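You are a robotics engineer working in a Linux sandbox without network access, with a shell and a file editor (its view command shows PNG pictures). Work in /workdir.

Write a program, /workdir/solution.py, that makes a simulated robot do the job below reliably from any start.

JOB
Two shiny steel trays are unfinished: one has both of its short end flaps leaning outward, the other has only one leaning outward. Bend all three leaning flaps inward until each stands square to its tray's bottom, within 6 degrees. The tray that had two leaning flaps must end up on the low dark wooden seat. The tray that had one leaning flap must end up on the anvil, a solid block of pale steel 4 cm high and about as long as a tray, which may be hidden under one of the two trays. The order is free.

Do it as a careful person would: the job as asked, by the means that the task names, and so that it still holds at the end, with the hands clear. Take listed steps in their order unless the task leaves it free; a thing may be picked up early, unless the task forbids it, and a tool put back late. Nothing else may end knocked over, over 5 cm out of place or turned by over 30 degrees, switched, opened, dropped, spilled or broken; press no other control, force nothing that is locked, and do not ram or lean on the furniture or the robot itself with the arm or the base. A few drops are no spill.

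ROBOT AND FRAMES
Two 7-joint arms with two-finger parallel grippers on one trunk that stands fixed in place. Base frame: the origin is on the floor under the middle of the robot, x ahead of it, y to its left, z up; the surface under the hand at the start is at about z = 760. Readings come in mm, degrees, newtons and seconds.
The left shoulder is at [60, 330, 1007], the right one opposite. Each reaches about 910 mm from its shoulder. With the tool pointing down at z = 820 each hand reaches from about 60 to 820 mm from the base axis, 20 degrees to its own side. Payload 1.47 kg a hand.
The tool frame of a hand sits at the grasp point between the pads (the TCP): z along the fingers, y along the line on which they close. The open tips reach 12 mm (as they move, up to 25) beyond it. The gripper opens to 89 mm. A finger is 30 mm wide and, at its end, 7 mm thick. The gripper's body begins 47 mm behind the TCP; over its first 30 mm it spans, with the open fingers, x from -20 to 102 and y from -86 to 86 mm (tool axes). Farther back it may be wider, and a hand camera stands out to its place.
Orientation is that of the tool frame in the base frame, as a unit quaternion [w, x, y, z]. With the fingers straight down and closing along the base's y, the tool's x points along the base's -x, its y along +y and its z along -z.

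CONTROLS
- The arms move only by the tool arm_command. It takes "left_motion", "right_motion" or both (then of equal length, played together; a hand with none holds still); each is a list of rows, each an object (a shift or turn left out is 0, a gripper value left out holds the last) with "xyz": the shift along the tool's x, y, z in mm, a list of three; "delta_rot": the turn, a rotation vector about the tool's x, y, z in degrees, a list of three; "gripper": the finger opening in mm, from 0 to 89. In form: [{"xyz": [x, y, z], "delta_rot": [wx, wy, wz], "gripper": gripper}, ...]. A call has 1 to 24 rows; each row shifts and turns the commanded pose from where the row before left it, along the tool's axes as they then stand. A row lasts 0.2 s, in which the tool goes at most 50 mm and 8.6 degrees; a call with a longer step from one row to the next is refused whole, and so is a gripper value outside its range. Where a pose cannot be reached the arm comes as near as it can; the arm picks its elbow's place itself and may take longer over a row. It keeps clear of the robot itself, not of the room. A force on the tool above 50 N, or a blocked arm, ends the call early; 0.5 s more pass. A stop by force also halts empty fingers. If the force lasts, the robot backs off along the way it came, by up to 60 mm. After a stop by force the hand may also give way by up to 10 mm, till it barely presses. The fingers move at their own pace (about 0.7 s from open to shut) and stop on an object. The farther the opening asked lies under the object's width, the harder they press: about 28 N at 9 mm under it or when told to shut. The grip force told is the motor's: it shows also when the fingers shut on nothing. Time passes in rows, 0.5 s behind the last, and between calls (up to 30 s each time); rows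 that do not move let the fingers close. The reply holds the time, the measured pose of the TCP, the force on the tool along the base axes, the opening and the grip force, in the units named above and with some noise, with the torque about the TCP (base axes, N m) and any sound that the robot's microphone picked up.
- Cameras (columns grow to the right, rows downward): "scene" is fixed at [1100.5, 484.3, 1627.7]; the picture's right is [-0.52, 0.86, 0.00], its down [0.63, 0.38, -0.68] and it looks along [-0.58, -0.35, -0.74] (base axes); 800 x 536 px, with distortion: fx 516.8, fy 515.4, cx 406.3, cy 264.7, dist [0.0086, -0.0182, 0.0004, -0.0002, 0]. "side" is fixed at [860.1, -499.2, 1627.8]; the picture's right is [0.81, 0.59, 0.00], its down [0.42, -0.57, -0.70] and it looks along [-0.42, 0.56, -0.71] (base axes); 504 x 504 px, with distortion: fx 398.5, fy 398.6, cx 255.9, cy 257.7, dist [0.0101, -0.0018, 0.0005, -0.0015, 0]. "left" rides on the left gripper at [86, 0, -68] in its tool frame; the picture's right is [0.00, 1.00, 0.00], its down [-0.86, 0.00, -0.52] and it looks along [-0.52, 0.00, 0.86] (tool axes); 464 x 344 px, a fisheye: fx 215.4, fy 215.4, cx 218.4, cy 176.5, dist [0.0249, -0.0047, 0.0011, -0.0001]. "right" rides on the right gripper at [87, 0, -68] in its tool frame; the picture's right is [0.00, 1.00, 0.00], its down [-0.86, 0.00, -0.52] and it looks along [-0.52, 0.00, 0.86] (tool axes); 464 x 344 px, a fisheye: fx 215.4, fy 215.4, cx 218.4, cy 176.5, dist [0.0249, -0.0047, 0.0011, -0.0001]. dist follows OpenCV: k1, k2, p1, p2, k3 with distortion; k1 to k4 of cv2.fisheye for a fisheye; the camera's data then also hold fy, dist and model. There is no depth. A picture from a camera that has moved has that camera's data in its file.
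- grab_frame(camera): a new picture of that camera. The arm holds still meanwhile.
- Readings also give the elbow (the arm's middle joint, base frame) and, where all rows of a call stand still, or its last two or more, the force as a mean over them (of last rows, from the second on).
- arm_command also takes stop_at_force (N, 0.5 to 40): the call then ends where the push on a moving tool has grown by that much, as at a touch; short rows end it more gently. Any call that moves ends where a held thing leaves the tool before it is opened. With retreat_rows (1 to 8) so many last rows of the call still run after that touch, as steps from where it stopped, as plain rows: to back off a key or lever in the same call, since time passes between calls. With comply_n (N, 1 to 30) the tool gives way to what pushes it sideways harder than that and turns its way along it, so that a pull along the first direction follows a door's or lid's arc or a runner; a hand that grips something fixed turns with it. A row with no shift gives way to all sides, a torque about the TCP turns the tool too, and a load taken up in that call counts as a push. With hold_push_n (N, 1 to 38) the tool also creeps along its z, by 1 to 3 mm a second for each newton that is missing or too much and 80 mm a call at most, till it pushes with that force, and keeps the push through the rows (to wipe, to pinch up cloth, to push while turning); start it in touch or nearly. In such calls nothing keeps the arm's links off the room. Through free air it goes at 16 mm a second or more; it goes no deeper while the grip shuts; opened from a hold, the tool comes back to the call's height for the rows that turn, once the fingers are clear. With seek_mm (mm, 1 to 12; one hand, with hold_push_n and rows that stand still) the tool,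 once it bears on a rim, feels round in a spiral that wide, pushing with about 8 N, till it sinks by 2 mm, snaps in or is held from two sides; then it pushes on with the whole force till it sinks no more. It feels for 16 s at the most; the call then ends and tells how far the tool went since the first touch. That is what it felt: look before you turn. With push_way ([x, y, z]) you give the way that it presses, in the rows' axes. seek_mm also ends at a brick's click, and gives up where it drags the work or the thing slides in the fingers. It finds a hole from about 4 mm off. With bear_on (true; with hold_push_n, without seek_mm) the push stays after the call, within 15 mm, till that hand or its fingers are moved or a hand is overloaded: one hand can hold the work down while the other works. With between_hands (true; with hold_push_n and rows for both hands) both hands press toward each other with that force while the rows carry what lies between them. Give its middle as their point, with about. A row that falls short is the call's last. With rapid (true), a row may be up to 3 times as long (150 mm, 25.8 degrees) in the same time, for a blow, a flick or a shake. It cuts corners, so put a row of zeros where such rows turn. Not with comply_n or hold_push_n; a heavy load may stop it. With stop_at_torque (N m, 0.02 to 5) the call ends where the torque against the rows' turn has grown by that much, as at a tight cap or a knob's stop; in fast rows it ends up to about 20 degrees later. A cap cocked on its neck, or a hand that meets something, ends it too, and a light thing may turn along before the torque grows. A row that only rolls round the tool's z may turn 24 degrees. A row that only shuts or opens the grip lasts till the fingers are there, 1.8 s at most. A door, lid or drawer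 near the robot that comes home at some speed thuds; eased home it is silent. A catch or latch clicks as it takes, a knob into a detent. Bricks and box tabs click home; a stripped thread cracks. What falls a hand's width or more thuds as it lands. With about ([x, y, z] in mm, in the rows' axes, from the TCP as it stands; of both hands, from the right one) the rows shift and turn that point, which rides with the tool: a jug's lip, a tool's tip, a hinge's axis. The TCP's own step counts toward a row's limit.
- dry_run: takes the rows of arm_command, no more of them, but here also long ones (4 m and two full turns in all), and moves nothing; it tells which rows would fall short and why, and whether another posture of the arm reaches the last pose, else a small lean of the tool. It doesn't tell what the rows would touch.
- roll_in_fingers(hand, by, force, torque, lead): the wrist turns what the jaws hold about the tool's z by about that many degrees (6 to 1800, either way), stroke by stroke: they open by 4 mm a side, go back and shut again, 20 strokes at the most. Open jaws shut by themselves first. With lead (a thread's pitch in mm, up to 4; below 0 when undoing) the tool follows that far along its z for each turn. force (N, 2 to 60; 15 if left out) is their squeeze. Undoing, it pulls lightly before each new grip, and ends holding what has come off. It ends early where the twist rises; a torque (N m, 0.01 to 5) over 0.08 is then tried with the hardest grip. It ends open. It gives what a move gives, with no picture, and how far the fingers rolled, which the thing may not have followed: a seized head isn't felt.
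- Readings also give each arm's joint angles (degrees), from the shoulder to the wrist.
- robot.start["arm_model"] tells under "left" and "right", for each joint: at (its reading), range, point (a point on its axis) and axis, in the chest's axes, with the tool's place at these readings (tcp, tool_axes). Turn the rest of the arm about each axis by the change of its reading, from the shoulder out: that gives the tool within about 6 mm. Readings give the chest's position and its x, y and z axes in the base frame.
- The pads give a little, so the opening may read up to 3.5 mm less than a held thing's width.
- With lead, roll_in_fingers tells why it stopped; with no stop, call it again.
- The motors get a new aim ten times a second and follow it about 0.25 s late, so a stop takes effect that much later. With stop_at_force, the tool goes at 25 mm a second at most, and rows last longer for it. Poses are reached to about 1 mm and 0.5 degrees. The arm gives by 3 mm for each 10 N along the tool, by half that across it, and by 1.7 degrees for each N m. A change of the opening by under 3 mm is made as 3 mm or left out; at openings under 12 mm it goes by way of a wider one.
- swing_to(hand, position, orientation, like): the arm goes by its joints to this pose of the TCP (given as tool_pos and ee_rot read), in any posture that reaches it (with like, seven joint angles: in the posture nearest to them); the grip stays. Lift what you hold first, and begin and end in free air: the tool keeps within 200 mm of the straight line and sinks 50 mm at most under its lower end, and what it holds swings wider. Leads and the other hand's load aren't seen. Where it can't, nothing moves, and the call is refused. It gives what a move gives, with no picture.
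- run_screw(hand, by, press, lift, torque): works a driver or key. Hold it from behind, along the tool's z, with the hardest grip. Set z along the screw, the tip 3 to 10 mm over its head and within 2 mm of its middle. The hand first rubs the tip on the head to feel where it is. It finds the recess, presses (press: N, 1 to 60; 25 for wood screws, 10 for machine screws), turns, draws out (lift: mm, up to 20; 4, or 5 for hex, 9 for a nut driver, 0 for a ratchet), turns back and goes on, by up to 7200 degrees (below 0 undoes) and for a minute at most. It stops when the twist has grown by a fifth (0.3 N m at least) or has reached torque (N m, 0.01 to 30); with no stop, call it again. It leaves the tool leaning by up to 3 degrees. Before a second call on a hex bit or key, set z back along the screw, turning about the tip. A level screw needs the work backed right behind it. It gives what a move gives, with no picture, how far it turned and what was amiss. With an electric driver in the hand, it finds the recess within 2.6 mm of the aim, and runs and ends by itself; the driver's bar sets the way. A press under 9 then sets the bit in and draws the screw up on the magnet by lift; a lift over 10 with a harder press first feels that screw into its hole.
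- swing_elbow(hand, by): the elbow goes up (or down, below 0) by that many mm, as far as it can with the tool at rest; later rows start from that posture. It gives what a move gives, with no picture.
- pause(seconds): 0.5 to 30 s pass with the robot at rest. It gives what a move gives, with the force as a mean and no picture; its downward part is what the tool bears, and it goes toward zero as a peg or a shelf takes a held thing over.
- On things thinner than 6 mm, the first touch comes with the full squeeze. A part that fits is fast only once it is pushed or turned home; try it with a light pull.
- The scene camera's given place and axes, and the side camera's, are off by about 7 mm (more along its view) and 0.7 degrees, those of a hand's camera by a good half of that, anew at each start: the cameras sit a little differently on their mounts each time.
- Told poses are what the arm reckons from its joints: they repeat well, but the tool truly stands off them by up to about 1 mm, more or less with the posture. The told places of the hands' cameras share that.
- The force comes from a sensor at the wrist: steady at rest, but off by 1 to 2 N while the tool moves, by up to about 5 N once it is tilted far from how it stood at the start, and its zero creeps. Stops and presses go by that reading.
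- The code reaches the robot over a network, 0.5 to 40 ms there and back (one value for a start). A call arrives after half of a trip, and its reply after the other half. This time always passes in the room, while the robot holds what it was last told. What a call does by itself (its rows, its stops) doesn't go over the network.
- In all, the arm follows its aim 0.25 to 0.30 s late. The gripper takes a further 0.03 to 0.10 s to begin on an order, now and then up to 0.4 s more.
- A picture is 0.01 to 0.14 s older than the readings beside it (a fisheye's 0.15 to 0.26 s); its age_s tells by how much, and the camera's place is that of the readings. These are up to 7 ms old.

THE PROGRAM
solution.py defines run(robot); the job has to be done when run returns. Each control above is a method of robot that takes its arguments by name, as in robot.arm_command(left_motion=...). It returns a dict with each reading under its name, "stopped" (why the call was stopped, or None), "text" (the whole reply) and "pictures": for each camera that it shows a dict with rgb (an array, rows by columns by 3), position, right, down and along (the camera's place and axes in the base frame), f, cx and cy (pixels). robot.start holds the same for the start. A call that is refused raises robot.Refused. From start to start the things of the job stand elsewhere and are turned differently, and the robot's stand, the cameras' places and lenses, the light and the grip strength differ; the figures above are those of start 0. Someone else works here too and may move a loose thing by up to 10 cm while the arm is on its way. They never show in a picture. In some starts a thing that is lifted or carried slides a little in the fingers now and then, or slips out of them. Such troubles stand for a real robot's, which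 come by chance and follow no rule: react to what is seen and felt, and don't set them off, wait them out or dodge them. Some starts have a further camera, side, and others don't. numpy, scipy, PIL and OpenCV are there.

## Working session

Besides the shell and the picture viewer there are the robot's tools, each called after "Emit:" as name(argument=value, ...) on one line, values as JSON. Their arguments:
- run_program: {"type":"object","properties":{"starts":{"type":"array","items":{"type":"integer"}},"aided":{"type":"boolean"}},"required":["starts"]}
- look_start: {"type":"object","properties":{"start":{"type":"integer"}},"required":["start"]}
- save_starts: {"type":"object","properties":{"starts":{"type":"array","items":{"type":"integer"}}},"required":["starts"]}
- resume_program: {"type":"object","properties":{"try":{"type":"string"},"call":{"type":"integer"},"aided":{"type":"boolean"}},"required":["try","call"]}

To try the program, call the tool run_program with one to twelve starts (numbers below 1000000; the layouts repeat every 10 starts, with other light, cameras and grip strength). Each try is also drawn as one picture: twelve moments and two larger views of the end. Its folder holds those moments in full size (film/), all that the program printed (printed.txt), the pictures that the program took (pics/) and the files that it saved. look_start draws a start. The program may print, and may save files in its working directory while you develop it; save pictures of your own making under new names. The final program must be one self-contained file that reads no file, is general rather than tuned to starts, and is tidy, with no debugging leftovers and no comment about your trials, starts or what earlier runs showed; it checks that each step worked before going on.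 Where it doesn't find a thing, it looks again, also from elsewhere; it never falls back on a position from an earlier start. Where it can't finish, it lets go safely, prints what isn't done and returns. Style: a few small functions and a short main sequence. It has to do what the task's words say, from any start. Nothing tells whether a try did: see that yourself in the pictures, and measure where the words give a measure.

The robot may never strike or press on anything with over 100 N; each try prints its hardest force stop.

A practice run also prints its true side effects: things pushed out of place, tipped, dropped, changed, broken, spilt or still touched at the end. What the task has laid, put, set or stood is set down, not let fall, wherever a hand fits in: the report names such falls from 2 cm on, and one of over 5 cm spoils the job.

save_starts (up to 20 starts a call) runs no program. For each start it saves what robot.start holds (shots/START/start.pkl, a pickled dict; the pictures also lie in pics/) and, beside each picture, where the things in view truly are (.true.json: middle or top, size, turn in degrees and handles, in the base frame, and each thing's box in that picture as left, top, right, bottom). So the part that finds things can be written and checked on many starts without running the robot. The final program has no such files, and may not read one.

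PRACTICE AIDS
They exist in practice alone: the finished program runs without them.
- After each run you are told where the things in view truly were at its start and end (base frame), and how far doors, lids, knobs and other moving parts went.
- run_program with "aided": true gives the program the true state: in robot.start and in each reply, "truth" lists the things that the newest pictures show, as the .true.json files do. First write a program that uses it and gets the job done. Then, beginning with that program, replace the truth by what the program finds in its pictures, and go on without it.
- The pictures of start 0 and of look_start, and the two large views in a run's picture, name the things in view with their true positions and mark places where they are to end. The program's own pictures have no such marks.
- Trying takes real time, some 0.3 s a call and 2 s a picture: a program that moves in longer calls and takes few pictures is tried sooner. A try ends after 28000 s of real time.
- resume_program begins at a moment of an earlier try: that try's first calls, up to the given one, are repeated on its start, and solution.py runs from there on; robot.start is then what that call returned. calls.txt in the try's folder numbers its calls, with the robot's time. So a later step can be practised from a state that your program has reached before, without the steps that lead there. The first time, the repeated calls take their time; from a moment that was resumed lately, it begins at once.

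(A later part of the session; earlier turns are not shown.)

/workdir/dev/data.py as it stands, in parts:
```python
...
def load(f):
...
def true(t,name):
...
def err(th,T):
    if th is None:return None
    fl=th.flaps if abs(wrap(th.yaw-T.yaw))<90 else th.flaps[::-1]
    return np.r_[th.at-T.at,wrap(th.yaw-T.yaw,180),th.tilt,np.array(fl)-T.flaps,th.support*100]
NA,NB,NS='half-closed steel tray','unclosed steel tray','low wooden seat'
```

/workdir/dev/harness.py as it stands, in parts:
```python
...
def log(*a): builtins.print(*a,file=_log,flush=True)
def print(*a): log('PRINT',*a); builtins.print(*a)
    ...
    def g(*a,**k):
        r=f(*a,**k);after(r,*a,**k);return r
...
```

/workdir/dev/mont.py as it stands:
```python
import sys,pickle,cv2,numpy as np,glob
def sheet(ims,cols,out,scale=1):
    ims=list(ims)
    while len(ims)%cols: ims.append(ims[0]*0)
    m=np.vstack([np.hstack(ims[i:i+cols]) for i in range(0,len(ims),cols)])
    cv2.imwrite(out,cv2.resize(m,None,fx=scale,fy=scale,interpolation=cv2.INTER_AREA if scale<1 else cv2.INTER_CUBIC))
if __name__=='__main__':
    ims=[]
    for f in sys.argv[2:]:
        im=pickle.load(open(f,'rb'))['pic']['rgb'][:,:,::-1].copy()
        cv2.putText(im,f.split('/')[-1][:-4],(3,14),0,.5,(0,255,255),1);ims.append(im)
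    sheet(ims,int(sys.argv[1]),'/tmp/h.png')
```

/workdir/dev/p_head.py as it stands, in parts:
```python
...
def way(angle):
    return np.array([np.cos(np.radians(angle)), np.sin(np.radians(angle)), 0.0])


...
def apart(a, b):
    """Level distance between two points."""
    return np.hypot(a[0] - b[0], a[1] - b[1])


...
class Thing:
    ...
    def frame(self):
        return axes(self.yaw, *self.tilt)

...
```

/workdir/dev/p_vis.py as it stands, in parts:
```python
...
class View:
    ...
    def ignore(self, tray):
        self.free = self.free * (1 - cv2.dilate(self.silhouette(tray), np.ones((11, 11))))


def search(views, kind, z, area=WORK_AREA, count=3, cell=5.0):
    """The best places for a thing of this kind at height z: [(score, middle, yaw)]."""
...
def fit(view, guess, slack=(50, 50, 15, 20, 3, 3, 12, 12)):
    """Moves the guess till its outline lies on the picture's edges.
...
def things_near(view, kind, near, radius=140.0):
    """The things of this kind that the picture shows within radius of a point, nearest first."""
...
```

Emit:
run_program(starts=[21,22,23,24,25,26,28,29], aided=true)

```text
start 21: the program ran to its end; ended at 251 s after 148 calls; force stops 0; side effects: none; picture: runs/007_start21/film.png
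truly, at the start (base frame, mm): end flap middle [490.0, 49.0, 821.0], turned to 62.0 degrees (shut 0.0, open 90.0); end flap middle [490.0, 251.0, 821.0], turned to 62.0 degrees (shut 0.0, open 90.0); half-closed steel tray middle [490.0, 150.0, 800.0], turned -90.0 degrees; low wooden seat middle [766.0, 329.0, 789.0], turned -117.0 degrees; unclosed steel tray middle [454.0, -82.0, 760.0], turned -109.0 degrees; anvil block top [490.0, 150.0, 800.0], turned -90.0 degrees; end flap middle [421.0, -177.0, 781.0], turned to 62.0 degrees (shut 0.0, open 90.0); long flap middle [435.0, 150.0, 824.0], turned to 90.0 degrees (shut 0.0, open 90.0); long flap middle [545.0, 150.0, 824.0], turned to 90.0 degrees (shut 0.0, open 90.0); long flap middle [402.0, -64.0, 784.0], turned to 90.0 degrees (shut 0.0, open 90.0); steel anvil block middle [490.0, 150.0, 780.0], turned -90.0 degrees; long flap middle [506.0, -100.0, 784.0], turned to 90.0 degrees (shut 0.0, open 90.0); end flap middle [484.0, 3.0, 784.0], turned to 90.0 degrees (shut 0.0, open 90.0); small steel tray middle [640.0, -275.0, 917.0], turned -168.0 degrees; small steel tray middle [608.0, -277.0, 811.0], turned -97.0 degrees; small steel tray middle [669.0, -344.0, 927.0], turned -150.0 degrees
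truly, at the end (base frame, mm): end flap middle [724.0, 249.0, 842.0], turned to 90.8 degrees (shut 0.0, open 90.0); end flap middle [808.0, 408.0, 842.0], turned to 89.8 degrees (shut 0.0, open 90.0); half-closed steel tray middle [766.0, 328.0, 818.0], turned -118.0 degrees; low wooden seat middle [766.0, 329.0, 789.0], turned -117.0 degrees; unclosed steel tray middle [493.0, 155.0, 800.0], turned -89.0 degrees; anvil block top [490.0, 150.0, 800.0], turned -90.0 degrees; end flap middle [494.0, 63.0, 824.0], turned to 86.3 degrees (shut 0.0, open 90.0); end flap middle [492.0, 245.0, 824.0], turned to 90.4 degrees (shut 0.0, open 90.0); small steel tray middle [669.0, -344.0, 927.0], turned -150.0 degrees; small steel tray middle [640.0, -275.0, 917.0], turned -168.0 degrees; steel tray middle [653.0, -305.0, 864.0], turned -113.0 degrees; small steel tray middle [608.0, -277.0, 811.0], turned -97.0 degrees; long flap middle [438.0, 154.0, 824.0], turned to 90.0 degrees (shut 0.0, open 90.0); long flap middle [548.0, 156.0, 824.0], turned to 90.0 degrees (shut 0.0, open 90.0); long flap middle [717.0, 353.0, 842.0], turned to 90.0 degrees (shut 0.0, open 90.0); steel anvil block middle [490.0, 150.0, 780.0], turned -90.0 degrees
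truly, parts that move: end flap turns from 0 (shut) to 90 (open) degrees: 62 at the start, 62 to 62 on the way, 62 at the end; end flap turns from 0 (shut) to 90 (open) degrees: 62 at the start, 62 to 62 on the way, 62 at the end; end flap turns from 0 (shut) to 90 (open) degrees: 62 at the start, 62 to 62 on the way, 62 at the end; long flap turns from 0 (shut) to 90 (open) degrees: 90 at the start, 90 to 90 on the way, 90 at the end; long flap turns from 0 (shut) to 90 (open) degrees: 90 at the start, 90 to 90 on the way, 90 at the end; long flap turns from 0 (shut) to 90 (open) degrees: 90 at the start, 90 to 90 on the way, 90 at the end; long flap turns from 0 (shut) to 90 (open) degrees: 90 at the start, 90 to 90 on the way, 90 at the end; end flap turns from 0 (shut) to 90 (open) degrees: 90 at the start, 90 to 90 on the way, 90 at the end
Done: all flaps stand square and both trays are in their places.

start 22: the program ran to its end; ended at 246 s after 145 calls; force stops 0; side effects: none; picture: runs/007_start22/film.png
truly, at the start (base frame, mm): end flap middle [540.0, 49.0, 821.0], turned to 62.0 degrees (shut 0.0, open 90.0); end flap middle [540.0, 251.0, 821.0], turned to 62.0 degrees (shut 0.0, open 90.0); half-closed steel tray middle [540.0, 150.0, 800.0], turned -90.0 degrees; low wooden seat middle [775.0, 303.0, 789.0], turned -20.0 degrees; unclosed steel tray middle [519.0, -95.0, 760.0], turned 179.0 degrees; anvil block top [540.0, 150.0, 800.0], turned -90.0 degrees; end flap middle [418.0, -94.0, 781.0], turned to 62.0 degrees (shut 0.0, open 90.0); long flap middle [485.0, 150.0, 824.0], turned to 90.0 degrees (shut 0.0, open 90.0); long flap middle [518.0, -150.0, 784.0], turned to 90.0 degrees (shut 0.0, open 90.0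); long flap middle [520.0, -40.0, 784.0], turned to 90.0 degrees (shut 0.0, open 90.0); long flap middle [595.0, 150.0, 824.0], turned to 90.0 degrees (shut 0.0, open 90.0); steel anvil block middle [540.0, 150.0, 780.0], turned -90.0 degrees; end flap middle [609.0, -96.0, 784.0], turned to 90.0 degrees (shut 0.0, open 90.0); small steel tray middle [690.0, -275.0, 917.0], turned -168.0 degrees; small steel tray middle [658.0, -277.0, 811.0], turned -97.0 degrees; small steel tray middle [719.0, -344.0, 927.0], turned -150.0 degrees
truly, at the end (base frame, mm): end flap middle [859.0, 272.0, 842.0], turned to 89.5 degrees (shut 0.0, open 90.0); end flap middle [690.0, 333.0, 842.0], turned to 90.1 degrees (shut 0.0, open 90.0); half-closed steel tray middle [774.0, 303.0, 818.0], turned -20.0 degrees; low wooden seat middle [775.0, 303.0, 789.0], turned -20.0 degrees; unclosed steel tray middle [541.0, 150.0, 800.0], turned 89.0 degrees; anvil block top [540.0, 150.0, 800.0], turned -90.0 degrees; end flap middle [543.0, 240.0, 824.0], turned to 89.0 degrees (shut 0.0, open 90.0); small steel tray middle [719.0, -344.0, 927.0], turned -150.0 degrees; small steel tray middle [690.0, -275.0, 917.0], turned -168.0 degrees; long flap middle [486.0, 150.0, 824.0], turned to 90.0 degrees (shut 0.0, open 90.0); small steel tray middle [658.0, -277.0, 811.0], turned -97.0 degrees; steel tray middle [703.0, -305.0, 864.0], turned -113.0 degrees; long flap middle [596.0, 149.0, 824.0], turned to 90.0 degrees (shut 0.0, open 90.0); steel anvil block middle [540.0, 150.0, 780.0], turned -90.0 degrees
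truly, parts that move: end flap turns from 0 (shut) to 90 (open) degrees: 62 at the start, 62 to 90.8 on the way, 90.8 at the end; end flap turns from 0 (shut) to 90 (open) degrees: 62 at the start, 62 to 62 on the way, 62 at the end; end flap turns from 0 (shut) to 90 (open) degrees: 62 at the start, 62 to 62 on the way, 62 at the end; long flap turns from 0 (shut) to 90 (open) degrees: 90 at the start, 90 to 90 on the way, 90 at the end; long flap turns from 0 (shut) to 90 (open) degrees: 90 at the start, 90 to 90 on the way, 90 at the end; long flap turns from 0 (shut) to 90 (open) degrees: 90 at the start, 90 to 90 on the way, 90 at the end; long flap turns from 0 (shut) to 90 (open) degrees: 90 at the start, 90 to 90 on the way, 90 at the end; end flap turns from 0 (shut) to 90 (open) degrees: 90 at the start, 90 to 90 on the way, 90 at the end
Done: all flaps stand square and both trays are in their places.

start 23: the program ran to its end; ended at 254 s after 146 calls; force stops 0; side effects: none; picture: runs/007_start23/film.png
truly, at the start (base frame, mm): end flap middle [443.0, 0.0, 821.0], turned to 62.0 degrees (shut 0.0, open 90.0); end flap middle [440.0, 202.0, 821.0], turned to 62.0 degrees (shut 0.0, open 90.0); half-closed steel tray middle [441.0, 101.0, 800.0], turned -89.0 degrees; low wooden seat middle [663.0, 273.0, 789.0], turned -118.0 degrees; unclosed steel tray middle [372.0, -102.0, 760.0], turned 37.0 degrees; anvil block top [440.0, 100.0, 800.0], turned -90.0 degrees; end flap middle [453.0, -41.0, 781.0], turned to 62.0 degrees (shut 0.0, open 90.0); long flap middle [386.0, 100.0, 824.0], turned to 90.0 degrees (shut 0.0, open 90.0); long flap middle [405.0, -146.0, 784.0], turned to 90.0 degrees (shut 0.0, open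 90.0); long flap middle [339.0, -58.0, 784.0], turned to 90.0 degrees (shut 0.0, open 90.0); end flap middle [300.0, -157.0, 784.0], turned to 90.0 degrees (shut 0.0, open 90.0); long flap middle [496.0, 102.0, 824.0], turned to 90.0 degrees (shut 0.0, open 90.0); small steel tray middle [590.0, -325.0, 917.0], turned -168.0 degrees; steel anvil block middle [440.0, 100.0, 780.0], turned -90.0 degrees; small steel tray middle [558.0, -327.0, 811.0], turned -97.0 degrees; small steel tray middle [619.0, -394.0, 927.0], turned -150.0 degrees
truly, at the end (base frame, mm): end flap middle [622.0, 193.0, 842.0], turned to 89.5 degrees (shut 0.0, open 90.0); end flap middle [707.0, 352.0, 842.0], turned to 88.7 degrees (shut 0.0, open 90.0); half-closed steel tray middle [664.0, 272.0, 818.0], turned -118.0 degrees; low wooden seat middle [663.0, 273.0, 789.0], turned -118.0 degrees; unclosed steel tray middle [441.0, 99.0, 800.0], turned 90.0 degrees; anvil block top [440.0, 100.0, 800.0], turned -90.0 degrees; end flap middle [441.0, 190.0, 824.0], turned to 88.7 degrees (shut 0.0, open 90.0); small steel tray middle [619.0, -394.0, 927.0], turned -150.0 degrees; small steel tray middle [590.0, -325.0, 917.0], turned -168.0 degrees; steel tray middle [603.0, -355.0, 864.0], turned -113.0 degrees; small steel tray middle [558.0, -327.0, 811.0], turned -97.0 degrees; long flap middle [616.0, 298.0, 842.0], turned to 90.0 degrees (shut 0.0, open 90.0); red basin middle [468.0, 703.0, 834.0], turned -81.0 degrees; old orange basin middle [468.0, 703.0, 823.0], turned -90.0 degrees; large steel tray middle [701.0, -459.0, 858.0], turned 67.0 degrees; small steel tray middle [582.0, -254.0, 781.0], turned -101.0 degrees
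truly, parts that move: end flap turns from 0 (shut) to 90 (open) degrees: 62 at the start, 62 to 62 on the way, 62 at the end; end flap turns from 0 (shut) to 90 (open) degrees: 62 at the start, 62 to 62 on the way, 62 at the end; end flap turns from 0 (shut) to 90 (open) degrees: 62 at the start, 62 to 62 on the way, 62 at the end; long flap turns from 0 (shut) to 90 (open) degrees: 90 at the start, 90 to 90 on the way, 90 at the end; long flap turns from 0 (shut) to 90 (open) degrees: 90 at the start, 90 to 90 on the way, 90 at the end; long flap turns from 0 (shut) to 90 (open) degrees: 90 at the start, 90 to 90 on the way, 90 at the end; end flap turns from 0 (shut) to 90 (open) degrees: 90 at the start, 90 to 90 on the way, 90 at the end; long flap turns from 0 (shut) to 90 (open) degrees: 90 at the start, 90 to 90 on the way, 90 at the end
Done: all flaps stand square and both trays are in their places.

start 24: the program ran to its end; ended at 248 s after 146 calls; force stops 0; side effects: none; picture: runs/007_start24/film.png
truly, at the start (base frame, mm): end flap middle [540.0, -51.0, 821.0], turned to 62.0 degrees (shut 0.0, open 90.0); end flap middle [540.0, 151.0, 821.0], turned to 62.0 degrees (shut 0.0, open 90.0); half-closed steel tray middle [540.0, 50.0, 800.0], turned -90.0 degrees; low wooden seat middle [782.0, 169.0, 789.0], turned 162.0 degrees; unclosed steel tray middle [505.0, -207.0, 760.0], turned -85.0 degrees; anvil block top [540.0, 50.0, 800.0], turned -90.0 degrees; end flap middle [514.0, -308.0, 781.0], turned to 62.0 degrees (shut 0.0, open 90.0); long flap middle [485.0, 50.0, 824.0], turned to 90.0 degrees (shut 0.0, open 90.0); long flap middle [595.0, 50.0, 824.0], turned to 90.0 degrees (shut 0.0, open 90.0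); long flap middle [450.0, -212.0, 784.0], turned to 90.0 degrees (shut 0.0, open 90.0); steel anvil block middle [540.0, 50.0, 780.0], turned -90.0 degrees; end flap middle [497.0, -117.0, 784.0], turned to 90.0 degrees (shut 0.0, open 90.0); long flap middle [560.0, -202.0, 784.0], turned to 90.0 degrees (shut 0.0, open 90.0)
truly, at the end (base frame, mm): end flap middle [866.0, 141.0, 842.0], turned to 88.9 degrees (shut 0.0, open 90.0); end flap middle [694.0, 197.0, 842.0], turned to 90.2 degrees (shut 0.0, open 90.0); half-closed steel tray middle [780.0, 169.0, 818.0], turned -18.0 degrees; low wooden seat middle [782.0, 169.0, 789.0], turned 162.0 degrees; unclosed steel tray middle [539.0, 51.0, 800.0], turned -90.0 degrees; anvil block top [540.0, 50.0, 800.0], turned -90.0 degrees; end flap middle [539.0, -39.0, 824.0], turned to 89.8 degrees (shut 0.0, open 90.0); small steel tray middle [690.0, -375.0, 917.0], turned -168.0 degrees; small steel tray middle [719.0, -444.0, 927.0], turned -150.0 degrees; small steel tray middle [658.0, -377.0, 811.0], turned -97.0 degrees; red basin middle [568.0, 653.0, 834.0], turned -81.0 degrees; steel tray middle [703.0, -405.0, 864.0], turned -113.0 degrees; old orange basin middle [568.0, 653.0, 823.0], turned -90.0 degrees; end flap middle [540.0, 141.0, 824.0], turned to 90.4 degrees (shut 0.0, open 90.0); small steel tray middle [682.0, -304.0, 781.0], turned -101.0 degrees
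truly, parts that move: end flap turns from 0 (shut) to 90 (open) degrees: 62 at the start, 62 to 62 on the way, 62 at the end; end flap turns from 0 (shut) to 90 (open) degrees: 62 at the start, 62 to 62 on the way, 62 at the end; end flap turns from 0 (shut) to 90 (open) degrees: 62 at the start, 62 to 62 on the way, 62 at the end; long flap turns from 0 (shut) to 90 (open) degrees: 90 at the start, 90 to 90 on the way, 90 at the end; long flap turns from 0 (shut) to 90 (open) degrees: 90 at the start, 90 to 90 on the way, 90 at the end; long flap turns from 0 (shut) to 90 (open) degrees: 90 at the start, 90 to 90 on the way, 90 at the end; end flap turns from 0 (shut) to 90 (open) degrees: 90 at the start, 90 to 90 on the way, 90 at the end; long flap turns from 0 (shut) to 90 (open) degrees: 90 at the start, 90 to 90 on the way, 90 at the end
Done: all flaps stand square and both trays are in their places.

start 25: the program ran to its end; ended at 250 s after 150 calls; force stops 0; side effects: none; picture: runs/007_start25/film.png
truly, at the start (base frame, mm): end flap middle [440.0, -1.0, 821.0], turned to 62.0 degrees (shut 0.0, open 90.0); end flap middle [440.0, 201.0, 821.0], turned to 62.0 degrees (shut 0.0, open 90.0); half-closed steel tray middle [440.0, 100.0, 800.0], turned -90.0 degrees; low wooden seat middle [670.0, 200.0, 789.0], turned -90.0 degrees; unclosed steel tray middle [385.0, -107.0, 760.0], turned 90.0 degrees; anvil block top [440.0, 100.0, 800.0], turned -90.0 degrees; end flap middle [385.0, -6.0, 781.0], turned to 62.0 degrees (shut 0.0, open 90.0); long flap middle [385.0, 100.0, 824.0], turned to 90.0 degrees (shut 0.0, open 90.0); long flap middle [495.0, 100.0, 824.0], turned to 90.0 degrees (shut 0.0, open 90.0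); long flap middle [330.0, -107.0, 784.0], turned to 90.0 degrees (shut 0.0, open 90.0); long flap middle [440.0, -107.0, 784.0], turned to 90.0 degrees (shut 0.0, open 90.0); end flap middle [385.0, -197.0, 784.0], turned to 90.0 degrees (shut 0.0, open 90.0); steel anvil block middle [440.0, 100.0, 780.0], turned -90.0 degrees; small steel tray middle [590.0, -325.0, 917.0], turned -168.0 degrees; small steel tray middle [558.0, -327.0, 811.0], turned -97.0 degrees; small steel tray middle [619.0, -394.0, 927.0], turned -150.0 degrees
truly, at the end (base frame, mm): end flap middle [670.0, 109.0, 842.0], turned to 91.1 degrees (shut 0.0, open 90.0); end flap middle [671.0, 288.0, 842.0], turned to 89.9 degrees (shut 0.0, open 90.0); half-closed steel tray middle [671.0, 198.0, 818.0], turned -90.0 degrees; low wooden seat middle [670.0, 200.0, 789.0], turned -90.0 degrees; unclosed steel tray middle [441.0, 103.0, 800.0], turned 90.0 degrees; anvil block top [440.0, 100.0, 800.0], turned -90.0 degrees; end flap middle [442.0, 193.0, 824.0], turned to 89.7 degrees (shut 0.0, open 90.0); small steel tray middle [619.0, -394.0, 927.0], turned -150.0 degrees; small steel tray middle [590.0, -325.0, 917.0], turned -168.0 degrees; steel tray middle [603.0, -355.0, 864.0], turned -113.0 degrees; small steel tray middle [558.0, -327.0, 811.0], turned -97.0 degrees; red basin middle [468.0, 703.0, 834.0], turned -81.0 degrees; old orange basin middle [468.0, 703.0, 823.0], turned -90.0 degrees; large steel tray middle [701.0, -459.0, 858.0], turned 67.0 degrees; long flap middle [616.0, 199.0, 842.0], turned to 90.0 degrees (shut 0.0, open 90.0); small steel tray middle [582.0, -254.0, 781.0], turned -101.0 degrees
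truly, parts that move: end flap turns from 0 (shut) to 90 (open) degrees: 62 at the start, 62 to 91.1 on the way, 91.1 at the end; end flap turns from 0 (shut) to 90 (open) degrees: 62 at the start, 62 to 62 on the way, 62 at the end; end flap turns from 0 (shut) to 90 (open) degrees: 62 at the start, 62 to 62 on the way, 62 at the end; long flap turns from 0 (shut) to 90 (open) degrees: 90 at the start, 90 to 90 on the way, 90 at the end; long flap turns from 0 (shut) to 90 (open) degrees: 90 at the start, 90 to 90 on the way, 90 at the end; long flap turns from 0 (shut) to 90 (open) degrees: 90 at the start, 90 to 90 on the way, 90 at the end; long flap turns from 0 (shut) to 90 (open) degrees: 90 at the start, 90 to 90 on the way, 90 at the end; end flap turns from 0 (shut) to 90 (open) degrees: 90 at the start, 90 to 90 on the way, 90 at the end
Done: all flaps stand square and both trays are in their places.

start 26: the program ran to its end; ended at 254 s after 143 calls; force stops 0; side effects: none; picture: runs/007_start26/film.png
truly, at the start (base frame, mm): end flap middle [490.0, 49.0, 821.0], turned to 62.0 degrees (shut 0.0, open 90.0); end flap middle [490.0, 251.0, 821.0], turned to 62.0 degrees (shut 0.0, open 90.0); half-closed steel tray middle [490.0, 150.0, 800.0], turned -90.0 degrees; low wooden seat middle [793.0, 310.0, 789.0], turned -10.0 degrees; unclosed steel tray middle [529.0, -38.0, 760.0], turned 5.0 degrees; anvil block top [490.0, 150.0, 800.0], turned -90.0 degrees; end flap middle [630.0, -28.0, 781.0], turned to 62.0 degrees (shut 0.0, open 90.0); long flap middle [435.0, 150.0, 824.0], turned to 90.0 degrees (shut 0.0, open 90.0); end flap middle [439.0, -47.0, 784.0], turned to 90.0 degrees (shut 0.0, open 90.0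); long flap middle [534.0, -93.0, 784.0], turned to 90.0 degrees (shut 0.0, open 90.0); long flap middle [545.0, 150.0, 824.0], turned to 90.0 degrees (shut 0.0, open 90.0); long flap middle [524.0, 17.0, 784.0], turned to 90.0 degrees (shut 0.0, open 90.0); small steel tray middle [640.0, -275.0, 917.0], turned -168.0 degrees; steel anvil block middle [490.0, 150.0, 780.0], turned -90.0 degrees; small steel tray middle [608.0, -277.0, 811.0], turned -97.0 degrees; small steel tray middle [669.0, -344.0, 927.0], turned -150.0 degrees
truly, at the end (base frame, mm): end flap middle [882.0, 296.0, 842.0], turned to 89.4 degrees (shut 0.0, open 90.0); end flap middle [704.0, 325.0, 842.0], turned to 90.2 degrees (shut 0.0, open 90.0); half-closed steel tray middle [793.0, 310.0, 818.0], turned -9.0 degrees; low wooden seat middle [793.0, 310.0, 789.0], turned -10.0 degrees; unclosed steel tray middle [490.0, 149.0, 800.0], turned -90.0 degrees; anvil block top [490.0, 150.0, 800.0], turned -90.0 degrees; end flap middle [489.0, 59.0, 824.0], turned to 89.9 degrees (shut 0.0, open 90.0); end flap middle [490.0, 239.0, 824.0], turned to 90.3 degrees (shut 0.0, open 90.0); small steel tray middle [669.0, -344.0, 927.0], turned -150.0 degrees; small steel tray middle [640.0, -275.0, 917.0], turned -168.0 degrees; steel tray middle [653.0, -305.0, 864.0], turned -113.0 degrees; small steel tray middle [608.0, -277.0, 811.0], turned -97.0 degrees; long flap middle [435.0, 149.0, 824.0], turned to 90.0 degrees (shut 0.0, open 90.0); long flap middle [545.0, 149.0, 824.0], turned to 90.0 degrees (shut 0.0, open 90.0); steel anvil block middle [490.0, 150.0, 780.0], turned -90.0 degrees; red basin middle [518.0, 753.0, 834.0], turned -81.0 degrees
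truly, parts that move: end flap turns from 0 (shut) to 90 (open) degrees: 62 at the start, 62 to 62 on the way, 62 at the end; end flap turns from 0 (shut) to 90 (open) degrees: 62 at the start, 62 to 62 on the way, 62 at the end; end flap turns from 0 (shut) to 90 (open) degrees: 62 at the start, 62 to 62 on the way, 62 at the end; long flap turns from 0 (shut) to 90 (open) degrees: 90 at the start, 90 to 90 on the way, 90 at the end; end flap turns from 0 (shut) to 90 (open) degrees: 90 at the start, 90 to 90 on the way, 90 at the end; long flap turns from 0 (shut) to 90 (open) degrees: 90 at the start, 90 to 90 on the way, 90 at the end; long flap turns from 0 (shut) to 90 (open) degrees: 90 at the start, 90 to 90 on the way, 90 at the end; long flap turns from 0 (shut) to 90 (open) degrees: 90 at the start, 90 to 90 on the way, 90 at the end
Done: all flaps stand square and both trays are in their places.

start 28: the program ran to its end; ended at 582 s after 348 calls; force stops 0; side effects: none; picture: runs/007_start28/film.png
truly, at the start (base frame, mm): end flap middle [490.0, -1.0, 821.0], turned to 62.0 degrees (shut 0.0, open 90.0); end flap middle [490.0, 201.0, 821.0], turned to 62.0 degrees (shut 0.0, open 90.0); half-closed steel tray middle [490.0, 100.0, 800.0], turned -90.0 degrees; low wooden seat middle [819.0, 301.0, 789.0], turned -94.0 degrees; unclosed steel tray middle [502.0, -124.0, 760.0], turned 87.0 degrees; anvil block top [490.0, 100.0, 800.0], turned -90.0 degrees; end flap middle [507.0, -23.0, 781.0], turned to 62.0 degrees (shut 0.0, open 90.0); long flap middle [447.0, -121.0, 784.0], turned to 90.0 degrees (shut 0.0, open 90.0); long flap middle [435.0, 100.0, 824.0], turned to 90.0 degrees (shut 0.0, open 90.0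); end flap middle [497.0, -214.0, 784.0], turned to 90.0 degrees (shut 0.0, open 90.0); long flap middle [557.0, -127.0, 784.0], turned to 90.0 degrees (shut 0.0, open 90.0); long flap middle [545.0, 100.0, 824.0], turned to 90.0 degrees (shut 0.0, open 90.0); steel anvil block middle [490.0, 100.0, 780.0], turned -90.0 degrees; small steel tray middle [640.0, -325.0, 917.0], turned -168.0 degrees; small steel tray middle [608.0, -327.0, 811.0], turned -97.0 degrees; small steel tray middle [632.0, -254.0, 781.0], turned -101.0 degrees
truly, at the end (base frame, mm): end flap middle [479.0, -1.0, 824.0], turned to 90.5 degrees (shut 0.0, open 90.0); end flap middle [481.0, 178.0, 824.0], turned to 90.7 degrees (shut 0.0, open 90.0); half-closed steel tray middle [480.0, 89.0, 800.0], turned -90.0 degrees; low wooden seat middle [819.0, 301.0, 789.0], turned -94.0 degrees; unclosed steel tray middle [502.0, -124.0, 760.0], turned 87.0 degrees; anvil block top [490.0, 100.0, 800.0], turned -90.0 degrees; end flap middle [507.0, -23.0, 781.0], turned to 62.0 degrees (shut 0.0, open 90.0); long flap middle [425.0, 89.0, 824.0], turned to 89.6 degrees (shut 0.0, open 90.0); long flap middle [535.0, 88.0, 824.0], turned to 90.0 degrees (shut 0.0, open 90.0); steel anvil block middle [490.0, 100.0, 780.0], turned -90.0 degrees; long flap middle [447.0, -121.0, 784.0], turned to 90.0 degrees (shut 0.0, open 90.0); long flap middle [557.0, -127.0, 784.0], turned to 90.0 degrees (shut 0.0, open 90.0); small steel tray middle [640.0, -325.0, 917.0], turned -168.0 degrees; small steel tray middle [669.0, -394.0, 927.0], turned -150.0 degrees; end flap middle [497.0, -214.0, 784.0], turned to 90.0 degrees (shut 0.0, open 90.0); small steel tray middle [608.0, -327.0, 811.0], turned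 -97.0 degrees
truly, parts that move: end flap turns from 0 (shut) to 90 (open) degrees: 62 at the start, 62 to 90.5 on the way, 90.5 at the end; end flap turns from 0 (shut) to 90 (open) degrees: 62 at the start, 62 to 62 on the way, 62 at the end; end flap turns from 0 (shut) to 90 (open) degrees: 62 at the start, 62 to 62 on the way, 62 at the end; long flap turns from 0 (shut) to 90 (open) degrees: 90 at the start, 90 to 90 on the way, 90 at the end; long flap turns from 0 (shut) to 90 (open) degrees: 90 at the start, 90 to 90 on the way, 90 at the end; end flap turns from 0 (shut) to 90 (open) degrees: 90 at the start, 90 to 90 on the way, 90 at the end; long flap turns from 0 (shut) to 90 (open) degrees: 90 at the start, 90 to 90 on the way, 90 at the end; long flap turns from 0 (shut) to 90 (open) degrees: 90 at the start, 90 to 90 on the way, 90 at the end
tray with two leaning flaps: a hand can't get to its place
tray with two leaning flaps: a hand can't get to its place
tray with two leaning flaps: a hand can't get to its place
tray with two leaning flaps: a hand can't get to its place
tray with two leaning flaps: a hand can't get to its place
tray with two leaning flaps: a hand can't get to its place
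tray with two leaning flaps: a hand can't get to its place
tray with two leaning flaps: a hand can't get to its place
tray with two leaning flaps: a hand can't get to its place
tray with two leaning flaps: a hand can't get to its place
tray with two leaning flaps: a hand can't get to its place
Stopped: no attempt worked
Not done: the tray with two leaning flaps isn't square and on the seat.
Not done: the tray with one leaning flap isn't square and on the anvil.

start 29: the program ran to its end; ended at 243 s after 149 calls; force stops 0; side effects: none; picture: runs/007_start29/film.png
truly, at the start (base frame, mm): end flap middle [490.0, -51.0, 821.0], turned to 62.0 degrees (shut 0.0, open 90.0); end flap middle [490.0, 151.0, 821.0], turned to 62.0 degrees (shut 0.0, open 90.0); half-closed steel tray middle [490.0, 50.0, 800.0], turned -90.0 degrees; low wooden seat middle [715.0, 224.0, 789.0], turned 72.0 degrees; unclosed steel tray middle [398.0, -163.0, 760.0], turned 37.0 degrees; anvil block top [490.0, 50.0, 800.0], turned -90.0 degrees; end flap middle [478.0, -102.0, 781.0], turned to 62.0 degrees (shut 0.0, open 90.0); long flap middle [435.0, 50.0, 824.0], turned to 90.0 degrees (shut 0.0, open 90.0); long flap middle [545.0, 50.0, 824.0], turned to 90.0 degrees (shut 0.0, open 90.0); long flap middle [365.0, -119.0, 784.0], turned to 90.0 degrees (shut 0.0, open 90.0); end flap middle [327.0, -218.0, 784.0], turned to 90.0 degrees (shut 0.0, open 90.0); long flap middle [431.0, -207.0, 784.0], turned to 90.0 degrees (shut 0.0, open 90.0); steel anvil block middle [490.0, 50.0, 780.0], turned -90.0 degrees; small steel tray middle [640.0, -375.0, 917.0], turned -168.0 degrees; small steel tray middle [608.0, -377.0, 811.0], turned -97.0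 degrees
truly, at the end (base frame, mm): end flap middle [687.0, 138.0, 842.0], turned to 89.9 degrees (shut 0.0, open 90.0); end flap middle [742.0, 309.0, 842.0], turned to 89.4 degrees (shut 0.0, open 90.0); half-closed steel tray middle [715.0, 224.0, 818.0], turned -108.0 degrees; low wooden seat middle [715.0, 224.0, 789.0], turned 72.0 degrees; unclosed steel tray middle [489.0, 54.0, 800.0], turned 91.0 degrees; anvil block top [490.0, 50.0, 800.0], turned -90.0 degrees; end flap middle [488.0, 144.0, 824.0], turned to 89.8 degrees (shut 0.0, open 90.0); small steel tray middle [640.0, -375.0, 917.0], turned -168.0 degrees; small steel tray middle [669.0, -444.0, 927.0], turned -150.0 degrees; small steel tray middle [608.0, -377.0, 811.0], turned -97.0 degrees; steel tray middle [653.0, -405.0, 864.0], turned -113.0 degrees; red basin middle [518.0, 653.0, 834.0], turned -81.0 degrees; old orange basin middle [518.0, 653.0, 823.0], turned -90.0 degrees; long flap middle [662.0, 240.0, 842.0], turned to 90.0 degrees (shut 0.0, open 90.0); small steel tray middle [632.0, -304.0, 781.0], turned -101.0 degrees; small steel tray middle [716.0, -341.0, 801.0], turned 78.0 degrees
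truly, parts that move: end flap turns from 0 (shut) to 90 (open) degrees: 62 at the start, 62 to 62 on the way, 62 at the end; end flap turns from 0 (shut) to 90 (open) degrees: 62 at the start, 62 to 62 on the way, 62 at the end; end flap turns from 0 (shut) to 90 (open) degrees: 62 at the start, 62 to 62 on the way, 62 at the end; long flap turns from 0 (shut) to 90 (open) degrees: 90 at the start, 90 to 90 on the way, 90 at the end; long flap turns from 0 (shut) to 90 (open) degrees: 90 at the start, 90 to 90 on the way, 90 at the end; long flap turns from 0 (shut) to 90 (open) degrees: 90 at the start, 90 to 90 on the way, 90 at the end; end flap turns from 0 (shut) to 90 (open) degrees: 90 at the start, 90 to 90 on the way, 90 at the end; long flap turns from 0 (shut) to 90 (open) degrees: 90 at the start, 90 to 90 on the way, 90 at the end
Done: all flaps stand square and both trays are in their places.
```

```bash
cd /workdir && grep -v '^look' runs/007_start28/log.txt | cut -c1-260 | sed -n 18,36p; echo; grep -v '^look' runs/007_start21/log.txt | cut -c1-230 | tail -19; grep -h 'calibrated\|plan' runs/007*/log.txt
```

```text
      steer {'step': 4, 'rest': 3} miss 1.2 l [488.0, 207.9, 836.6] F [-0.4, 35.5, 8.1] w 54.5 r [493.2, -3.0, 835.4] F [-2.1, -31.6, 10.6] w 55.7  []
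      steer {'step': 8} miss 20.3 l [486.0, 232.8, 834.0] F [0.1, 0.1, 0.4] w 54.8 r [488.6, -30.2, 835.2] F [0.1, -0.2, 0.0] w 55.1  []
   near ['tray [488.4 100.8 797.1] yaw 90.1 tilt [0.1 1.3] flaps [89.6 89.7] sup 1.00']
   near ['seat [817.5 303.3 813.4] yaw 86.2 tilt [0. 0.] flaps [90. 90.] sup 0.98']
   plan left [433.4 100.7 830. ] -58 [762.6 306.9 848. ] -92 pitch 0.0 over 44.51307892042951 crowd 0.039
   confirm tray [1.7 3.5 0.6] 0.0 0.99
   confirm tray [3.  6.4 0.3] -0.2 1.0
      grip left 0 0.9 23.5 [0.2, 0.4, 0.4]
      steer {'step': 24} miss 20.8 l [773.0, 295.7, 877.0] F [0.0, 0.3, -1.1] w 0.9  ['left hand out of reach, approached as far as the arm can: row 18 (row 18: the arm is stretched; short by 21.0 mm and 0.0 degrees)']
      steer {'step': 24} miss 20.1 l [773.5, 296.1, 877.3] F [0.2, 0.0, -1.0] w 0.9  ['left hand out of reach, approached as far as the arm can: row 1 (row 1: the arm is stretched; short by 20.0 mm and 0.0 degrees)']
      steer {'step': 4, 'stop_at_force': 5} miss 50.8 l [434.8, 99.8, 832.8] F [0.2, 0.5, 0.4] w 0.9 STOP []
      grip left 45 44.7 0.1 [0.2, 0.1, 0.5]
PRINT tray with two leaning flaps: a hand can't get to its place
   near ['tray [486.3  99.9 795.3] yaw 90.3 tilt [-0.2  2.2] flaps [89.  88.9] sup 1.00']
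   near ['seat [817.3 303.3 813.3] yaw 86.1 tilt [0. 0.] flaps [90. 90.] sup 0.98']
   plan left [431.3  99.6 830. ] -58 [762.4 307.  848. ] -92 pitch 0.0 over 44.33732607711556 crowd 0.038
   confirm tray [2.9 3.4 0.5] -0.1 1.0
   confirm tray [ 5.5  6.4 -1. ] -0.3 0.99
      grip left 0 0.9 23.7 [0.2, 0.0, 0.8]

   near ['tray [767.2 328.9 822.4] yaw 62.1 tilt [ 0.2 -0.5] flaps [90.2 89.3] sup 1.00']
   near ['tray [453.6 -84.5 761. ] yaw 70.5 tilt [-0.9  0.2] flaps [89.7 61.9] sup 0.98']
      steer {'opening': 89} miss 2.6 r [381.4, -427.9, 1080.7] F [0.3, 0.0, -0.2] w 88.8  []
   near ['anvil [490.3 150.7 797.7] yaw 89.7 tilt [-0. -0.] flaps [90. 90.] sup 0.94']
   plan left [401.8 -66.2 790. ] -60 [435.3 150.9 830. ] -65 pitch 0.0 over 0.0 crowd 0.0
   confirm tray [-0.2  3.8  1.9] -0.3 0.95
   confirm tray [-3.6 -4.2  1.8] -0.2 0.93
      grip left 0 0.8 23.0 [-0.3, 0.5, 1.1]
   confirm anvil [ 0.3  1.  -0. ] -0.2 0.92
      steer {'step': 4, 'stop_at_force': 5} miss 48.3 l [436.3, 150.0, 830.3] F [-0.1, 0.7, 0.9] w 0.8 STOP []
      grip left 45 44.8 0.1 [0.6, 0.3, 0.5]
   near ['tray [490.4 153.1 798.6] yaw 89.4 tilt [-1.1  0.4] flaps [89.6 61.3] sup 0.99']
   confirm tray [-1.  -4.4 -1.4] 0.2 0.88
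      steer {'step': 4, 'rest': 3} miss 7.5 l [491.1, 270.0, 835.5] F [1.6, 13.4, -0.7] w 54.7 r [491.3, 36.3, 834.5] F [-2.4, -13.2, 4.4] w 55.2  []
      steer {'step': 4, 'rest': 3} miss 7.2 l [491.2, 270.2, 835.7] F [2.1, 24.8, -0.7] w 54.7 r [492.8, 36.8, 834.5] F [-3.4, -24.5, 6.9] w 55.7  []
      steer {'step': 4, 'rest': 3} miss 2.2 l [491.3, 261.0, 835.7] F [3.1, 21.4, -1.2] w 54.7 r [493.8, 45.7, 834.1] F [-2.5, -21.1, 6.7] w 56.0  []
      steer {'step': 4, 'rest': 3} miss 3.3 l [491.4, 260.8, 835.7] F [0.4, 2.3, -0.3] w 54.7 r [493.6, 45.6, 834.1] F [-0.1, -1.2, 0.3] w 55.2 STOP ['stopped in row 1 (right hand): the held thing left the tool; the commanded pose
   near ['tray [492.8 153.9 799.7] yaw 90.2 tilt [-0.4  0.1] flaps [88.  88.1] sup 1.00']
PRINT Done: all flaps stand square and both trays are in their places.
   calibrated left [ 2.4 -0.5 -2.3]
   calibrated right [ 3.9  0.3 -6. ]
   plan left [436.  150.3 830. ] 115 [717.3 355.1 848. ] 60 pitch 0.0 over 0.0 crowd 0.002
   plan left [401.8 -66.2 790. ] -60 [435.3 150.9 830. ] -65 pitch 0.0 over 0.0 crowd 0.0
   calibrated left [-3.4 -4.7  4.2]
   calibrated right [ 1.  -0.6  3.8]
   plan left [485.4 149.2 830. ] -68 [755.7 250.5 848. ] -13 pitch 8.0 over 0.0 crowd 0.002
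   plan left [520.7 -43.8 790. ] 38 [594.9 148.4 830. ] -72 pitch 0.0 over 0.0 crowd 0.024
   calibrated left [-1.  -3.1  4.4]
   calibrated right [ 3.7 -2.5 -7.2]
   plan left [495.9 102.2 830. ] -61 [712.1 246.1 848. ] -111 pitch 0.0 over 0.0 crowd 0.072
   plan right [339.6 -59.7 790. ] -7 [385.4  98.5 830. ] 38 pitch 0.0 over 0.0 crowd 0.024
   calibrated left [ 7.5 -2.3  0.5]
   calibrated right [2.8 3.2 4.5]
   plan left [485.4  48.2 830. ] -57 [762.6 115.5 848. ] -1 pitch 16.0 over 0.0 crowd 0.0
   plan right [ 448.4 -213.3  790. ] 78 [483.5  49.1 830. ] 48 pitch 0.0 over 0.0 crowd 0.01
   calibrated left [ 4.8 -1.  -0.1]
   calibrated right [0.8 2.5 0.9]
   plan left [385.6 100.1 830. ] -55 [614.9 199.2 848. ] -77 pitch 0.0 over 0.0 crowd 0.069
   plan right [ 439.7 -106.9  790. ] 60 [495.6  98.9 830. ] 46 pitch 0.0 over 0.0 crowd 0.054
   calibrated left [ 0.9 -1.9  6.9]
   calibrated right [ 1.6 -0.5  2.1]
   plan left [435.  151.1 830. ] -64 [782.8 255.8 848. ] -4 pitch 16.0 over 0.0 crowd 0.019
   plan left [522.3  16.2 790. ] 40 [544.1 150.2 830. ] -70 pitch 0.0 over 0.0 crowd 0.042
   calibrated left [-4.3 -0.7  7.8]
   calibrated right [ 2.5 -1.1 -3.6]
   plan left [433.4 100.7 830. ] -58 [762.6 306.9 848. ] -92 pitch 0.0 over 44.51307892042951 crowd 0.039
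   plan left [431.3  99.6 830. ] -58 [762.4 307.  848. ] -92 pitch 0.0 over 44.33732607711556 crowd 0.038
   plan left [430.6  97.8 830. ] -58 [762.8 306.9 848. ] -92 pitch 0.0 over 44.70290234242407 crowd 0.042
   plan left [430.4  95.1 830. ] -57 [762.7 307.  848. ] -92 pitch 0.0 over 44.550848749595275 crowd 0.045
   plan left [427.8  95.6 830. ] -58 [762.6 306.7 848. ] -92 pitch 0.0 over 44.481761427266974 crowd 0.043
   plan left [426.5  95.1 830. ] -57 [762.6 307.1 848. ] -92 pitch 0.0 over 44.496377171234485 crowd 0.039
   plan left [426.   93.1 830. ] -57 [762.6 307.  848. ] -92 pitch 0.0 over 44.48354885093681 crowd 0.048
   plan left [425.6  93.7 830. ] -57 [762.7 307.2 848. ] -92 pitch 0.0 over 44.62667919567889 crowd 0.047
   plan left [424.   91.3 830. ] -56 [762.6 307.  848. ] -92 pitch 0.0 over 44.45748663623817 crowd 0.039
   plan left [425.   92.1 830. ] -57 [762.7 307.1 848. ] -92 pitch 0.0 over 44.61754917323094 crowd 0.057
   plan left [424.4  90.5 830. ] -57 [762.7 307.  848. ] -92 pitch 0.0 over 44.56104387414314 crowd 0.04
   calibrated left [-3.9  2.7  5.4]
   calibrated right [ 4.6 -3.8 -2.7]
   plan left [433.   50.9 830. ] -52 [660.6 241.4 848. ] -99 pitch 0.0 over 0.0 crowd 0.041
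   plan right [ 365.4 -120.7  790. ] 3 [433.8  50.4 830. ] 45 pitch 0.0 over 0.0 crowd 0.017
```

```bash
cd /workdir && grep -h 'confirm' runs/007_start2[1-69]/log.txt | awk '{print $NF, $0}' | sort -n | head -12; grep -h "'rest': 3" runs/007*/log.txt | cut -c30-140 | awk 'NR%1==0' | head -0; python - <<'E'
import re,glob
for f in sorted(glob.glob('/workdir/runs/007*/log.txt')):
    out=[];cur=[]
    for l in open(f):
        m=re.search(r"'rest': 3.* l \[(.*?)\] F \[(.*?)\].* r \[(.*?)\] F \[(.*?)\]",l)
        if m:
            a,fa,b,fb=[[float(x) for x in g.split(',')] for g in m.groups()]
            cur.append(f"{a[1]-b[1]:.1f}/{fa[1]:.0f},{-fb[1]:.0f}")
        elif cur and l.startswith('look'):
            print(f[18:-8],' '.join(cur),re.search(r'\[.*?\]',l).group());cur=[]
E
```

```text
0.82    confirm tray [ 0.4 -2.7 -0.8] -0.1 0.82
0.83    confirm tray [-2.3  0.3  1.7] -0.1 0.83
0.84    confirm tray [-1.3 -0.7  2.4] 0.3 0.84
0.85    confirm anvil [ 0.8 -2.9 -0. ] 0.1 0.85
0.85    confirm anvil [ 1.6 -0.7 -0. ] -0.5 0.85
0.86    confirm anvil [ 2.3 -4.3 -0. ] -0.5 0.86
0.86    confirm anvil [-0.7  1.3 -0. ] 0.6 0.86
0.86    confirm anvil [-1.2  0.2 -0. ] 0.1 0.86
0.87    confirm tray [ 1.6 -1.7  0.4] 0.0 0.87
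0.88    confirm tray [-1.  -4.4 -1.4] 0.2 0.88
0.88    confirm tray [2.  0.5 1. ] -0.1 0.88
0.91    confirm anvil [ 1.  -1.5  0. ] 0.2 0.91
start21 249.4/25,27 231.4/22,23 217.8/25,20 212.6/28,23 211.6/30,24 211.3/32,29 211.2/32,31 [90.8, 89.8, 62.0, 90.0]
start21 233.7/13,13 233.4/25,24 215.3/21,21 215.2/2,1 [90.8, 89.8, 86.3, 90.4]
start22 252.9/24,24 236.1/23,21 219.6/21,21 211.9/24,22 211.4/26,23 211.2/28,23 [89.5, 90.1, 62.0, 90.0]
start22 232.9/10,10 232.9/21,20 225.2/24,26 211.3/24,28 210.9/25,29 [89.5, 90.1, 89.0, 90.8]
start23 247.5/25,26 229.1/22,21 215.0/21,21 211.6/22,25 211.1/24,27 [89.5, 88.7, 62.0]
start23 232.2/13,12 231.8/25,24 218.2/23,28 210.9/23,29 [89.5, 88.7, 88.7, 90.5]
start24 253.8/24,25 237.8/24,22 219.5/22,19 210.7/21,20 [88.9, 90.2, 62.0, 90.0]
start24 232.5/10,9 231.8/20,19 228.0/30,25 210.7/24,22 [88.9, 90.2, 89.8, 90.4]
start25 244.3/23,27 225.9/19,21 213.3/21,21 211.9/23,22 211.6/26,27 211.3/28,29 211.2/30,29 [91.1, 89.9, 62.0]
start25 233.3/14,14 231.0/26,26 214.8/22,24 212.1/24,29 211.6/27,32 211.4/29,32 211.2/31,34 [91.1, 89.9, 89.7, 91.0]
start26 251.0/24,26 233.0/23,22 217.7/21,21 210.5/21,23 [89.4, 90.2, 62.0, 90.0]
start26 232.1/11,10 231.9/22,22 219.1/25,22 210.3/24,22 [89.4, 90.2, 89.9, 90.3]
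start28 249.7/24,28 230.9/22,21 216.6/20,21 212.7/25,25 212.1/28,27 211.7/31,28 211.4/33,30 210.9/36,32 [90.5, 90.7, 62.0]
start29 250.2/26,27 230.2/21,21 216.7/21,22 211.6/24,23 211.4/26,25 210.9/29,26 [89.9, 89.4, 62.0, 90.0]
start29 232.9/11,12 232.5/23,23 223.5/24,29 210.7/24,27 [89.9, 89.4, 89.8, 90.8]
```

```bash
cd /workdir/dev && cat > t6.py <<'E'
from data import *
E=[]
for f in sorted(glob.glob('/workdir/runs/007_start*/v*_find.pkl')):
    if 'start28' in f and int(f.split('/v')[1].split('_')[0])>20:continue
    V,t=load(f);tp=V.position+280*(np.array([.0,0,0])+V.frame[2]*.95+V.frame[1]*-.32)
    for n in(NA,NB):
        T=true(t,n)
        if T is None or apart(T.at,tp)>50 or T.leaning:continue
        th=things_near(V,'tray',T.at)[0];e=err(th,T);E.append(e);print(f[18:],T.at[2],e,np.abs(np.array(th.flaps)-90).sum().round(1))
print(np.mean(E,0),np.std(E,0))
for f in sorted(glob.glob('/workdir/runs/005_start*/v11*.pkl')):
    V,t=load(f);T=true(t,NS);V.ignore(true(t,NA));M=[]
    th=fit(V,T,(20,20,4,5,1,1,2,2))
    for a in range(0,360,45):
        G=replace(T,at=T.at+40*way(a));g=fit(V,G,(20,20,4,5,1,1,2,2));M.append(g.support if apart(g.at,G.at)<14 and abs(g.yaw-G.yaw)<6 else 0)
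    print(f[18:],err(th,T)[[0,1,3,8]],np.array(M)*100)
E
python t6.py
```

```text
start21/v16_find.pkl 800.0 [-0.   0.8  0.4 -0.5  0.2  0.4 -0.8  0.6 99.9] 0.4
start21/v24_find.pkl 818.0 [ 1.1  0.7  4.4  0.1  0.2 -0.5 -1.2  0.2 99.9] 0.5
start21/v33_find.pkl 800.0 [-0.2 -1.  -0.3 -0.8 -0.4  0.   1.7 -2.3 99.8] 3.9
start22/v16_find.pkl 800.0 [-1.6 -0.9 -0.7 -0.2 -0.2  1.2 -0.2 -0.6 99.8] 1.2
start22/v24_find.pkl 818.0 [ 0.3  2.4  5.9 -0.1 -0.5 -1.3  1.1  0.1 99.9] 0.8
start22/v33_find.pkl 800.0 [-0.7 -0.5 -0.4  0.   0.3  1.1  0.9 -1.3 99.9] 0.6
start23/v16_find.pkl 800.0 [-1.1 -1.2  0.6  0.4 -0.2  1.3 -0.6  0.  97.5] 2.4
start23/v24_find.pkl 818.0 [ 3.1 -1.8  7.4 -0.  -0.2  0.2  0.7  1.4 85.2] 0.3
start23/v33_find.pkl 800.0 [-1.2 -0.  -0.9  0.4 -0.2  1.2  0.4 -1.6 99.8] 1.9
start24/v16_find.pkl 800.0 [-0.6 -1.5  0.  -0.7 -0.3 -0.6  1.1 -0.  99.9] 0.2
start24/v24_find.pkl 818.0 [-1.3  1.9  6.2 -0.3 -1.6 -1.9  1.7 -1.9 99.4] 2.3
start24/v33_find.pkl 800.0 [-0.7 -1.5  0.2 -0.5 -0.5 -0.6  0.8  0.3 99.9] 1.2
start25/v16_find.pkl 800.0 [-0.4 -0.5  0.1 -0.6 -0.1  0.1 -0.8  1.2 93.4] 1.3
start25/v24_find.pkl 818.0 [ 2.6  0.2  8.3 -0.6 -0.2 -0.4  0.5  1.8 99. ] 3.3
start25/v33_find.pkl 800.0 [ 0.3 -0.2 -0.2 -0.6  0.  -0.   0.9 -0.6 99.8] 1.0
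start26/v16_find.pkl 800.0 [-2.  -0.5 -0.7  0.3 -0.   0.5 -0.3 -0.8 99.9] 1.5
start26/v24_find.pkl 818.0 [-1.7  2.4  3.6 -0.3 -1.7 -0.9 -1.  -1.9 99.6] 3.3
start26/v33_find.pkl 800.0 [-1.9  0.3 -0.3 -0.2 -0.2  0.7 -0.3 -0.6 99.7] 0.7
start28/v16_find.pkl 800.0 [-2.6  0.8 -2.8  1.1  0.1  1.4 -0.9 -1.1 99.9] 0.7
start29/v16_find.pkl 800.0 [-3.   0.5 -1.7  0.7 -0.3  1.2 -1.3 -0.6 98.7] 2.6
start29/v24_find.pkl 818.0 [-1.6  0.9  2.6  0.2 -0.2  1.1 -2.3 -0.2 99.5] 3.2
start29/v33_find.pkl 800.0 [-2.3  0.7 -0.1  0.  -0.4  1.2  0.  -0.1 99.9] 0.8
[-0.7  0.1  1.4 -0.1 -0.3  0.2  0.  -0.4 98.7] [1.5 1.2 3.  0.5 0.5 0.9 1.  1.  3.2]
start0/v11_held.pkl [-1.4 -6.2  0.9 79.1] [ 0.   0.   0.   0.   5.   0.   9.6 56.5]
start1/v11_held.pkl [ 0.3 -0.1 -0.1 99.5] [ 0.   0.   0.   0.   0.5 86.7  0.   0. ]
start10/v11_held.pkl [-0.4  0.8 -0.7 68.9] [ 0.   0.   0.   0.   3.7  0.   0.  62.6]
start11/v11_held.pkl [0. 0. 0. 0.] [ 0.   0.   0.   6.8  1.1 13.   0.   0. ]
start12/v11_held.pkl [-1.7 -0.1  0.9 82.8] [ 0.   0.  73.9  0.   0.   0.   7.6  0. ]
start2/v11_held.pkl [ 2.  -4.2  0.2 75.4] [ 0.   0.   3.6  0.  66.   0.9  4.1 76.3]
start3/v11_held.pkl [ 0.7 -0.4 -3.2 58.5] [ 0.   0.   1.8  7.5  4.9 80.   0.   0. ]
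start4/v11_held.pkl [-1.5 -5.2  0.2 72.1] [ 0.   0.   0.   0.  72.3  3.3 21.1 30.6]
start5/v11_held.pkl [ 2.6 -0.   0.2 75. ] [ 0.   0.6 66.5  1.6  1.7  4.9 73.2  0. ]
start6/v11_held.pkl [ 2.8 -1.1 -0.2 64.5] [14.2  0.1  0.   0.  53.7 14.3  0.   5. ]
start7/v11_held.pkl [ 5.7  3.7 -0.  57.6] [ 0.  54.6  0.   4.   0.6 81.1  0.  42.2]
start9/v11_held.pkl [ 4.1 -1.8 -6.1 23. ] [0.  0.  0.  2.1 0.  3.5 0.  0. ]
```

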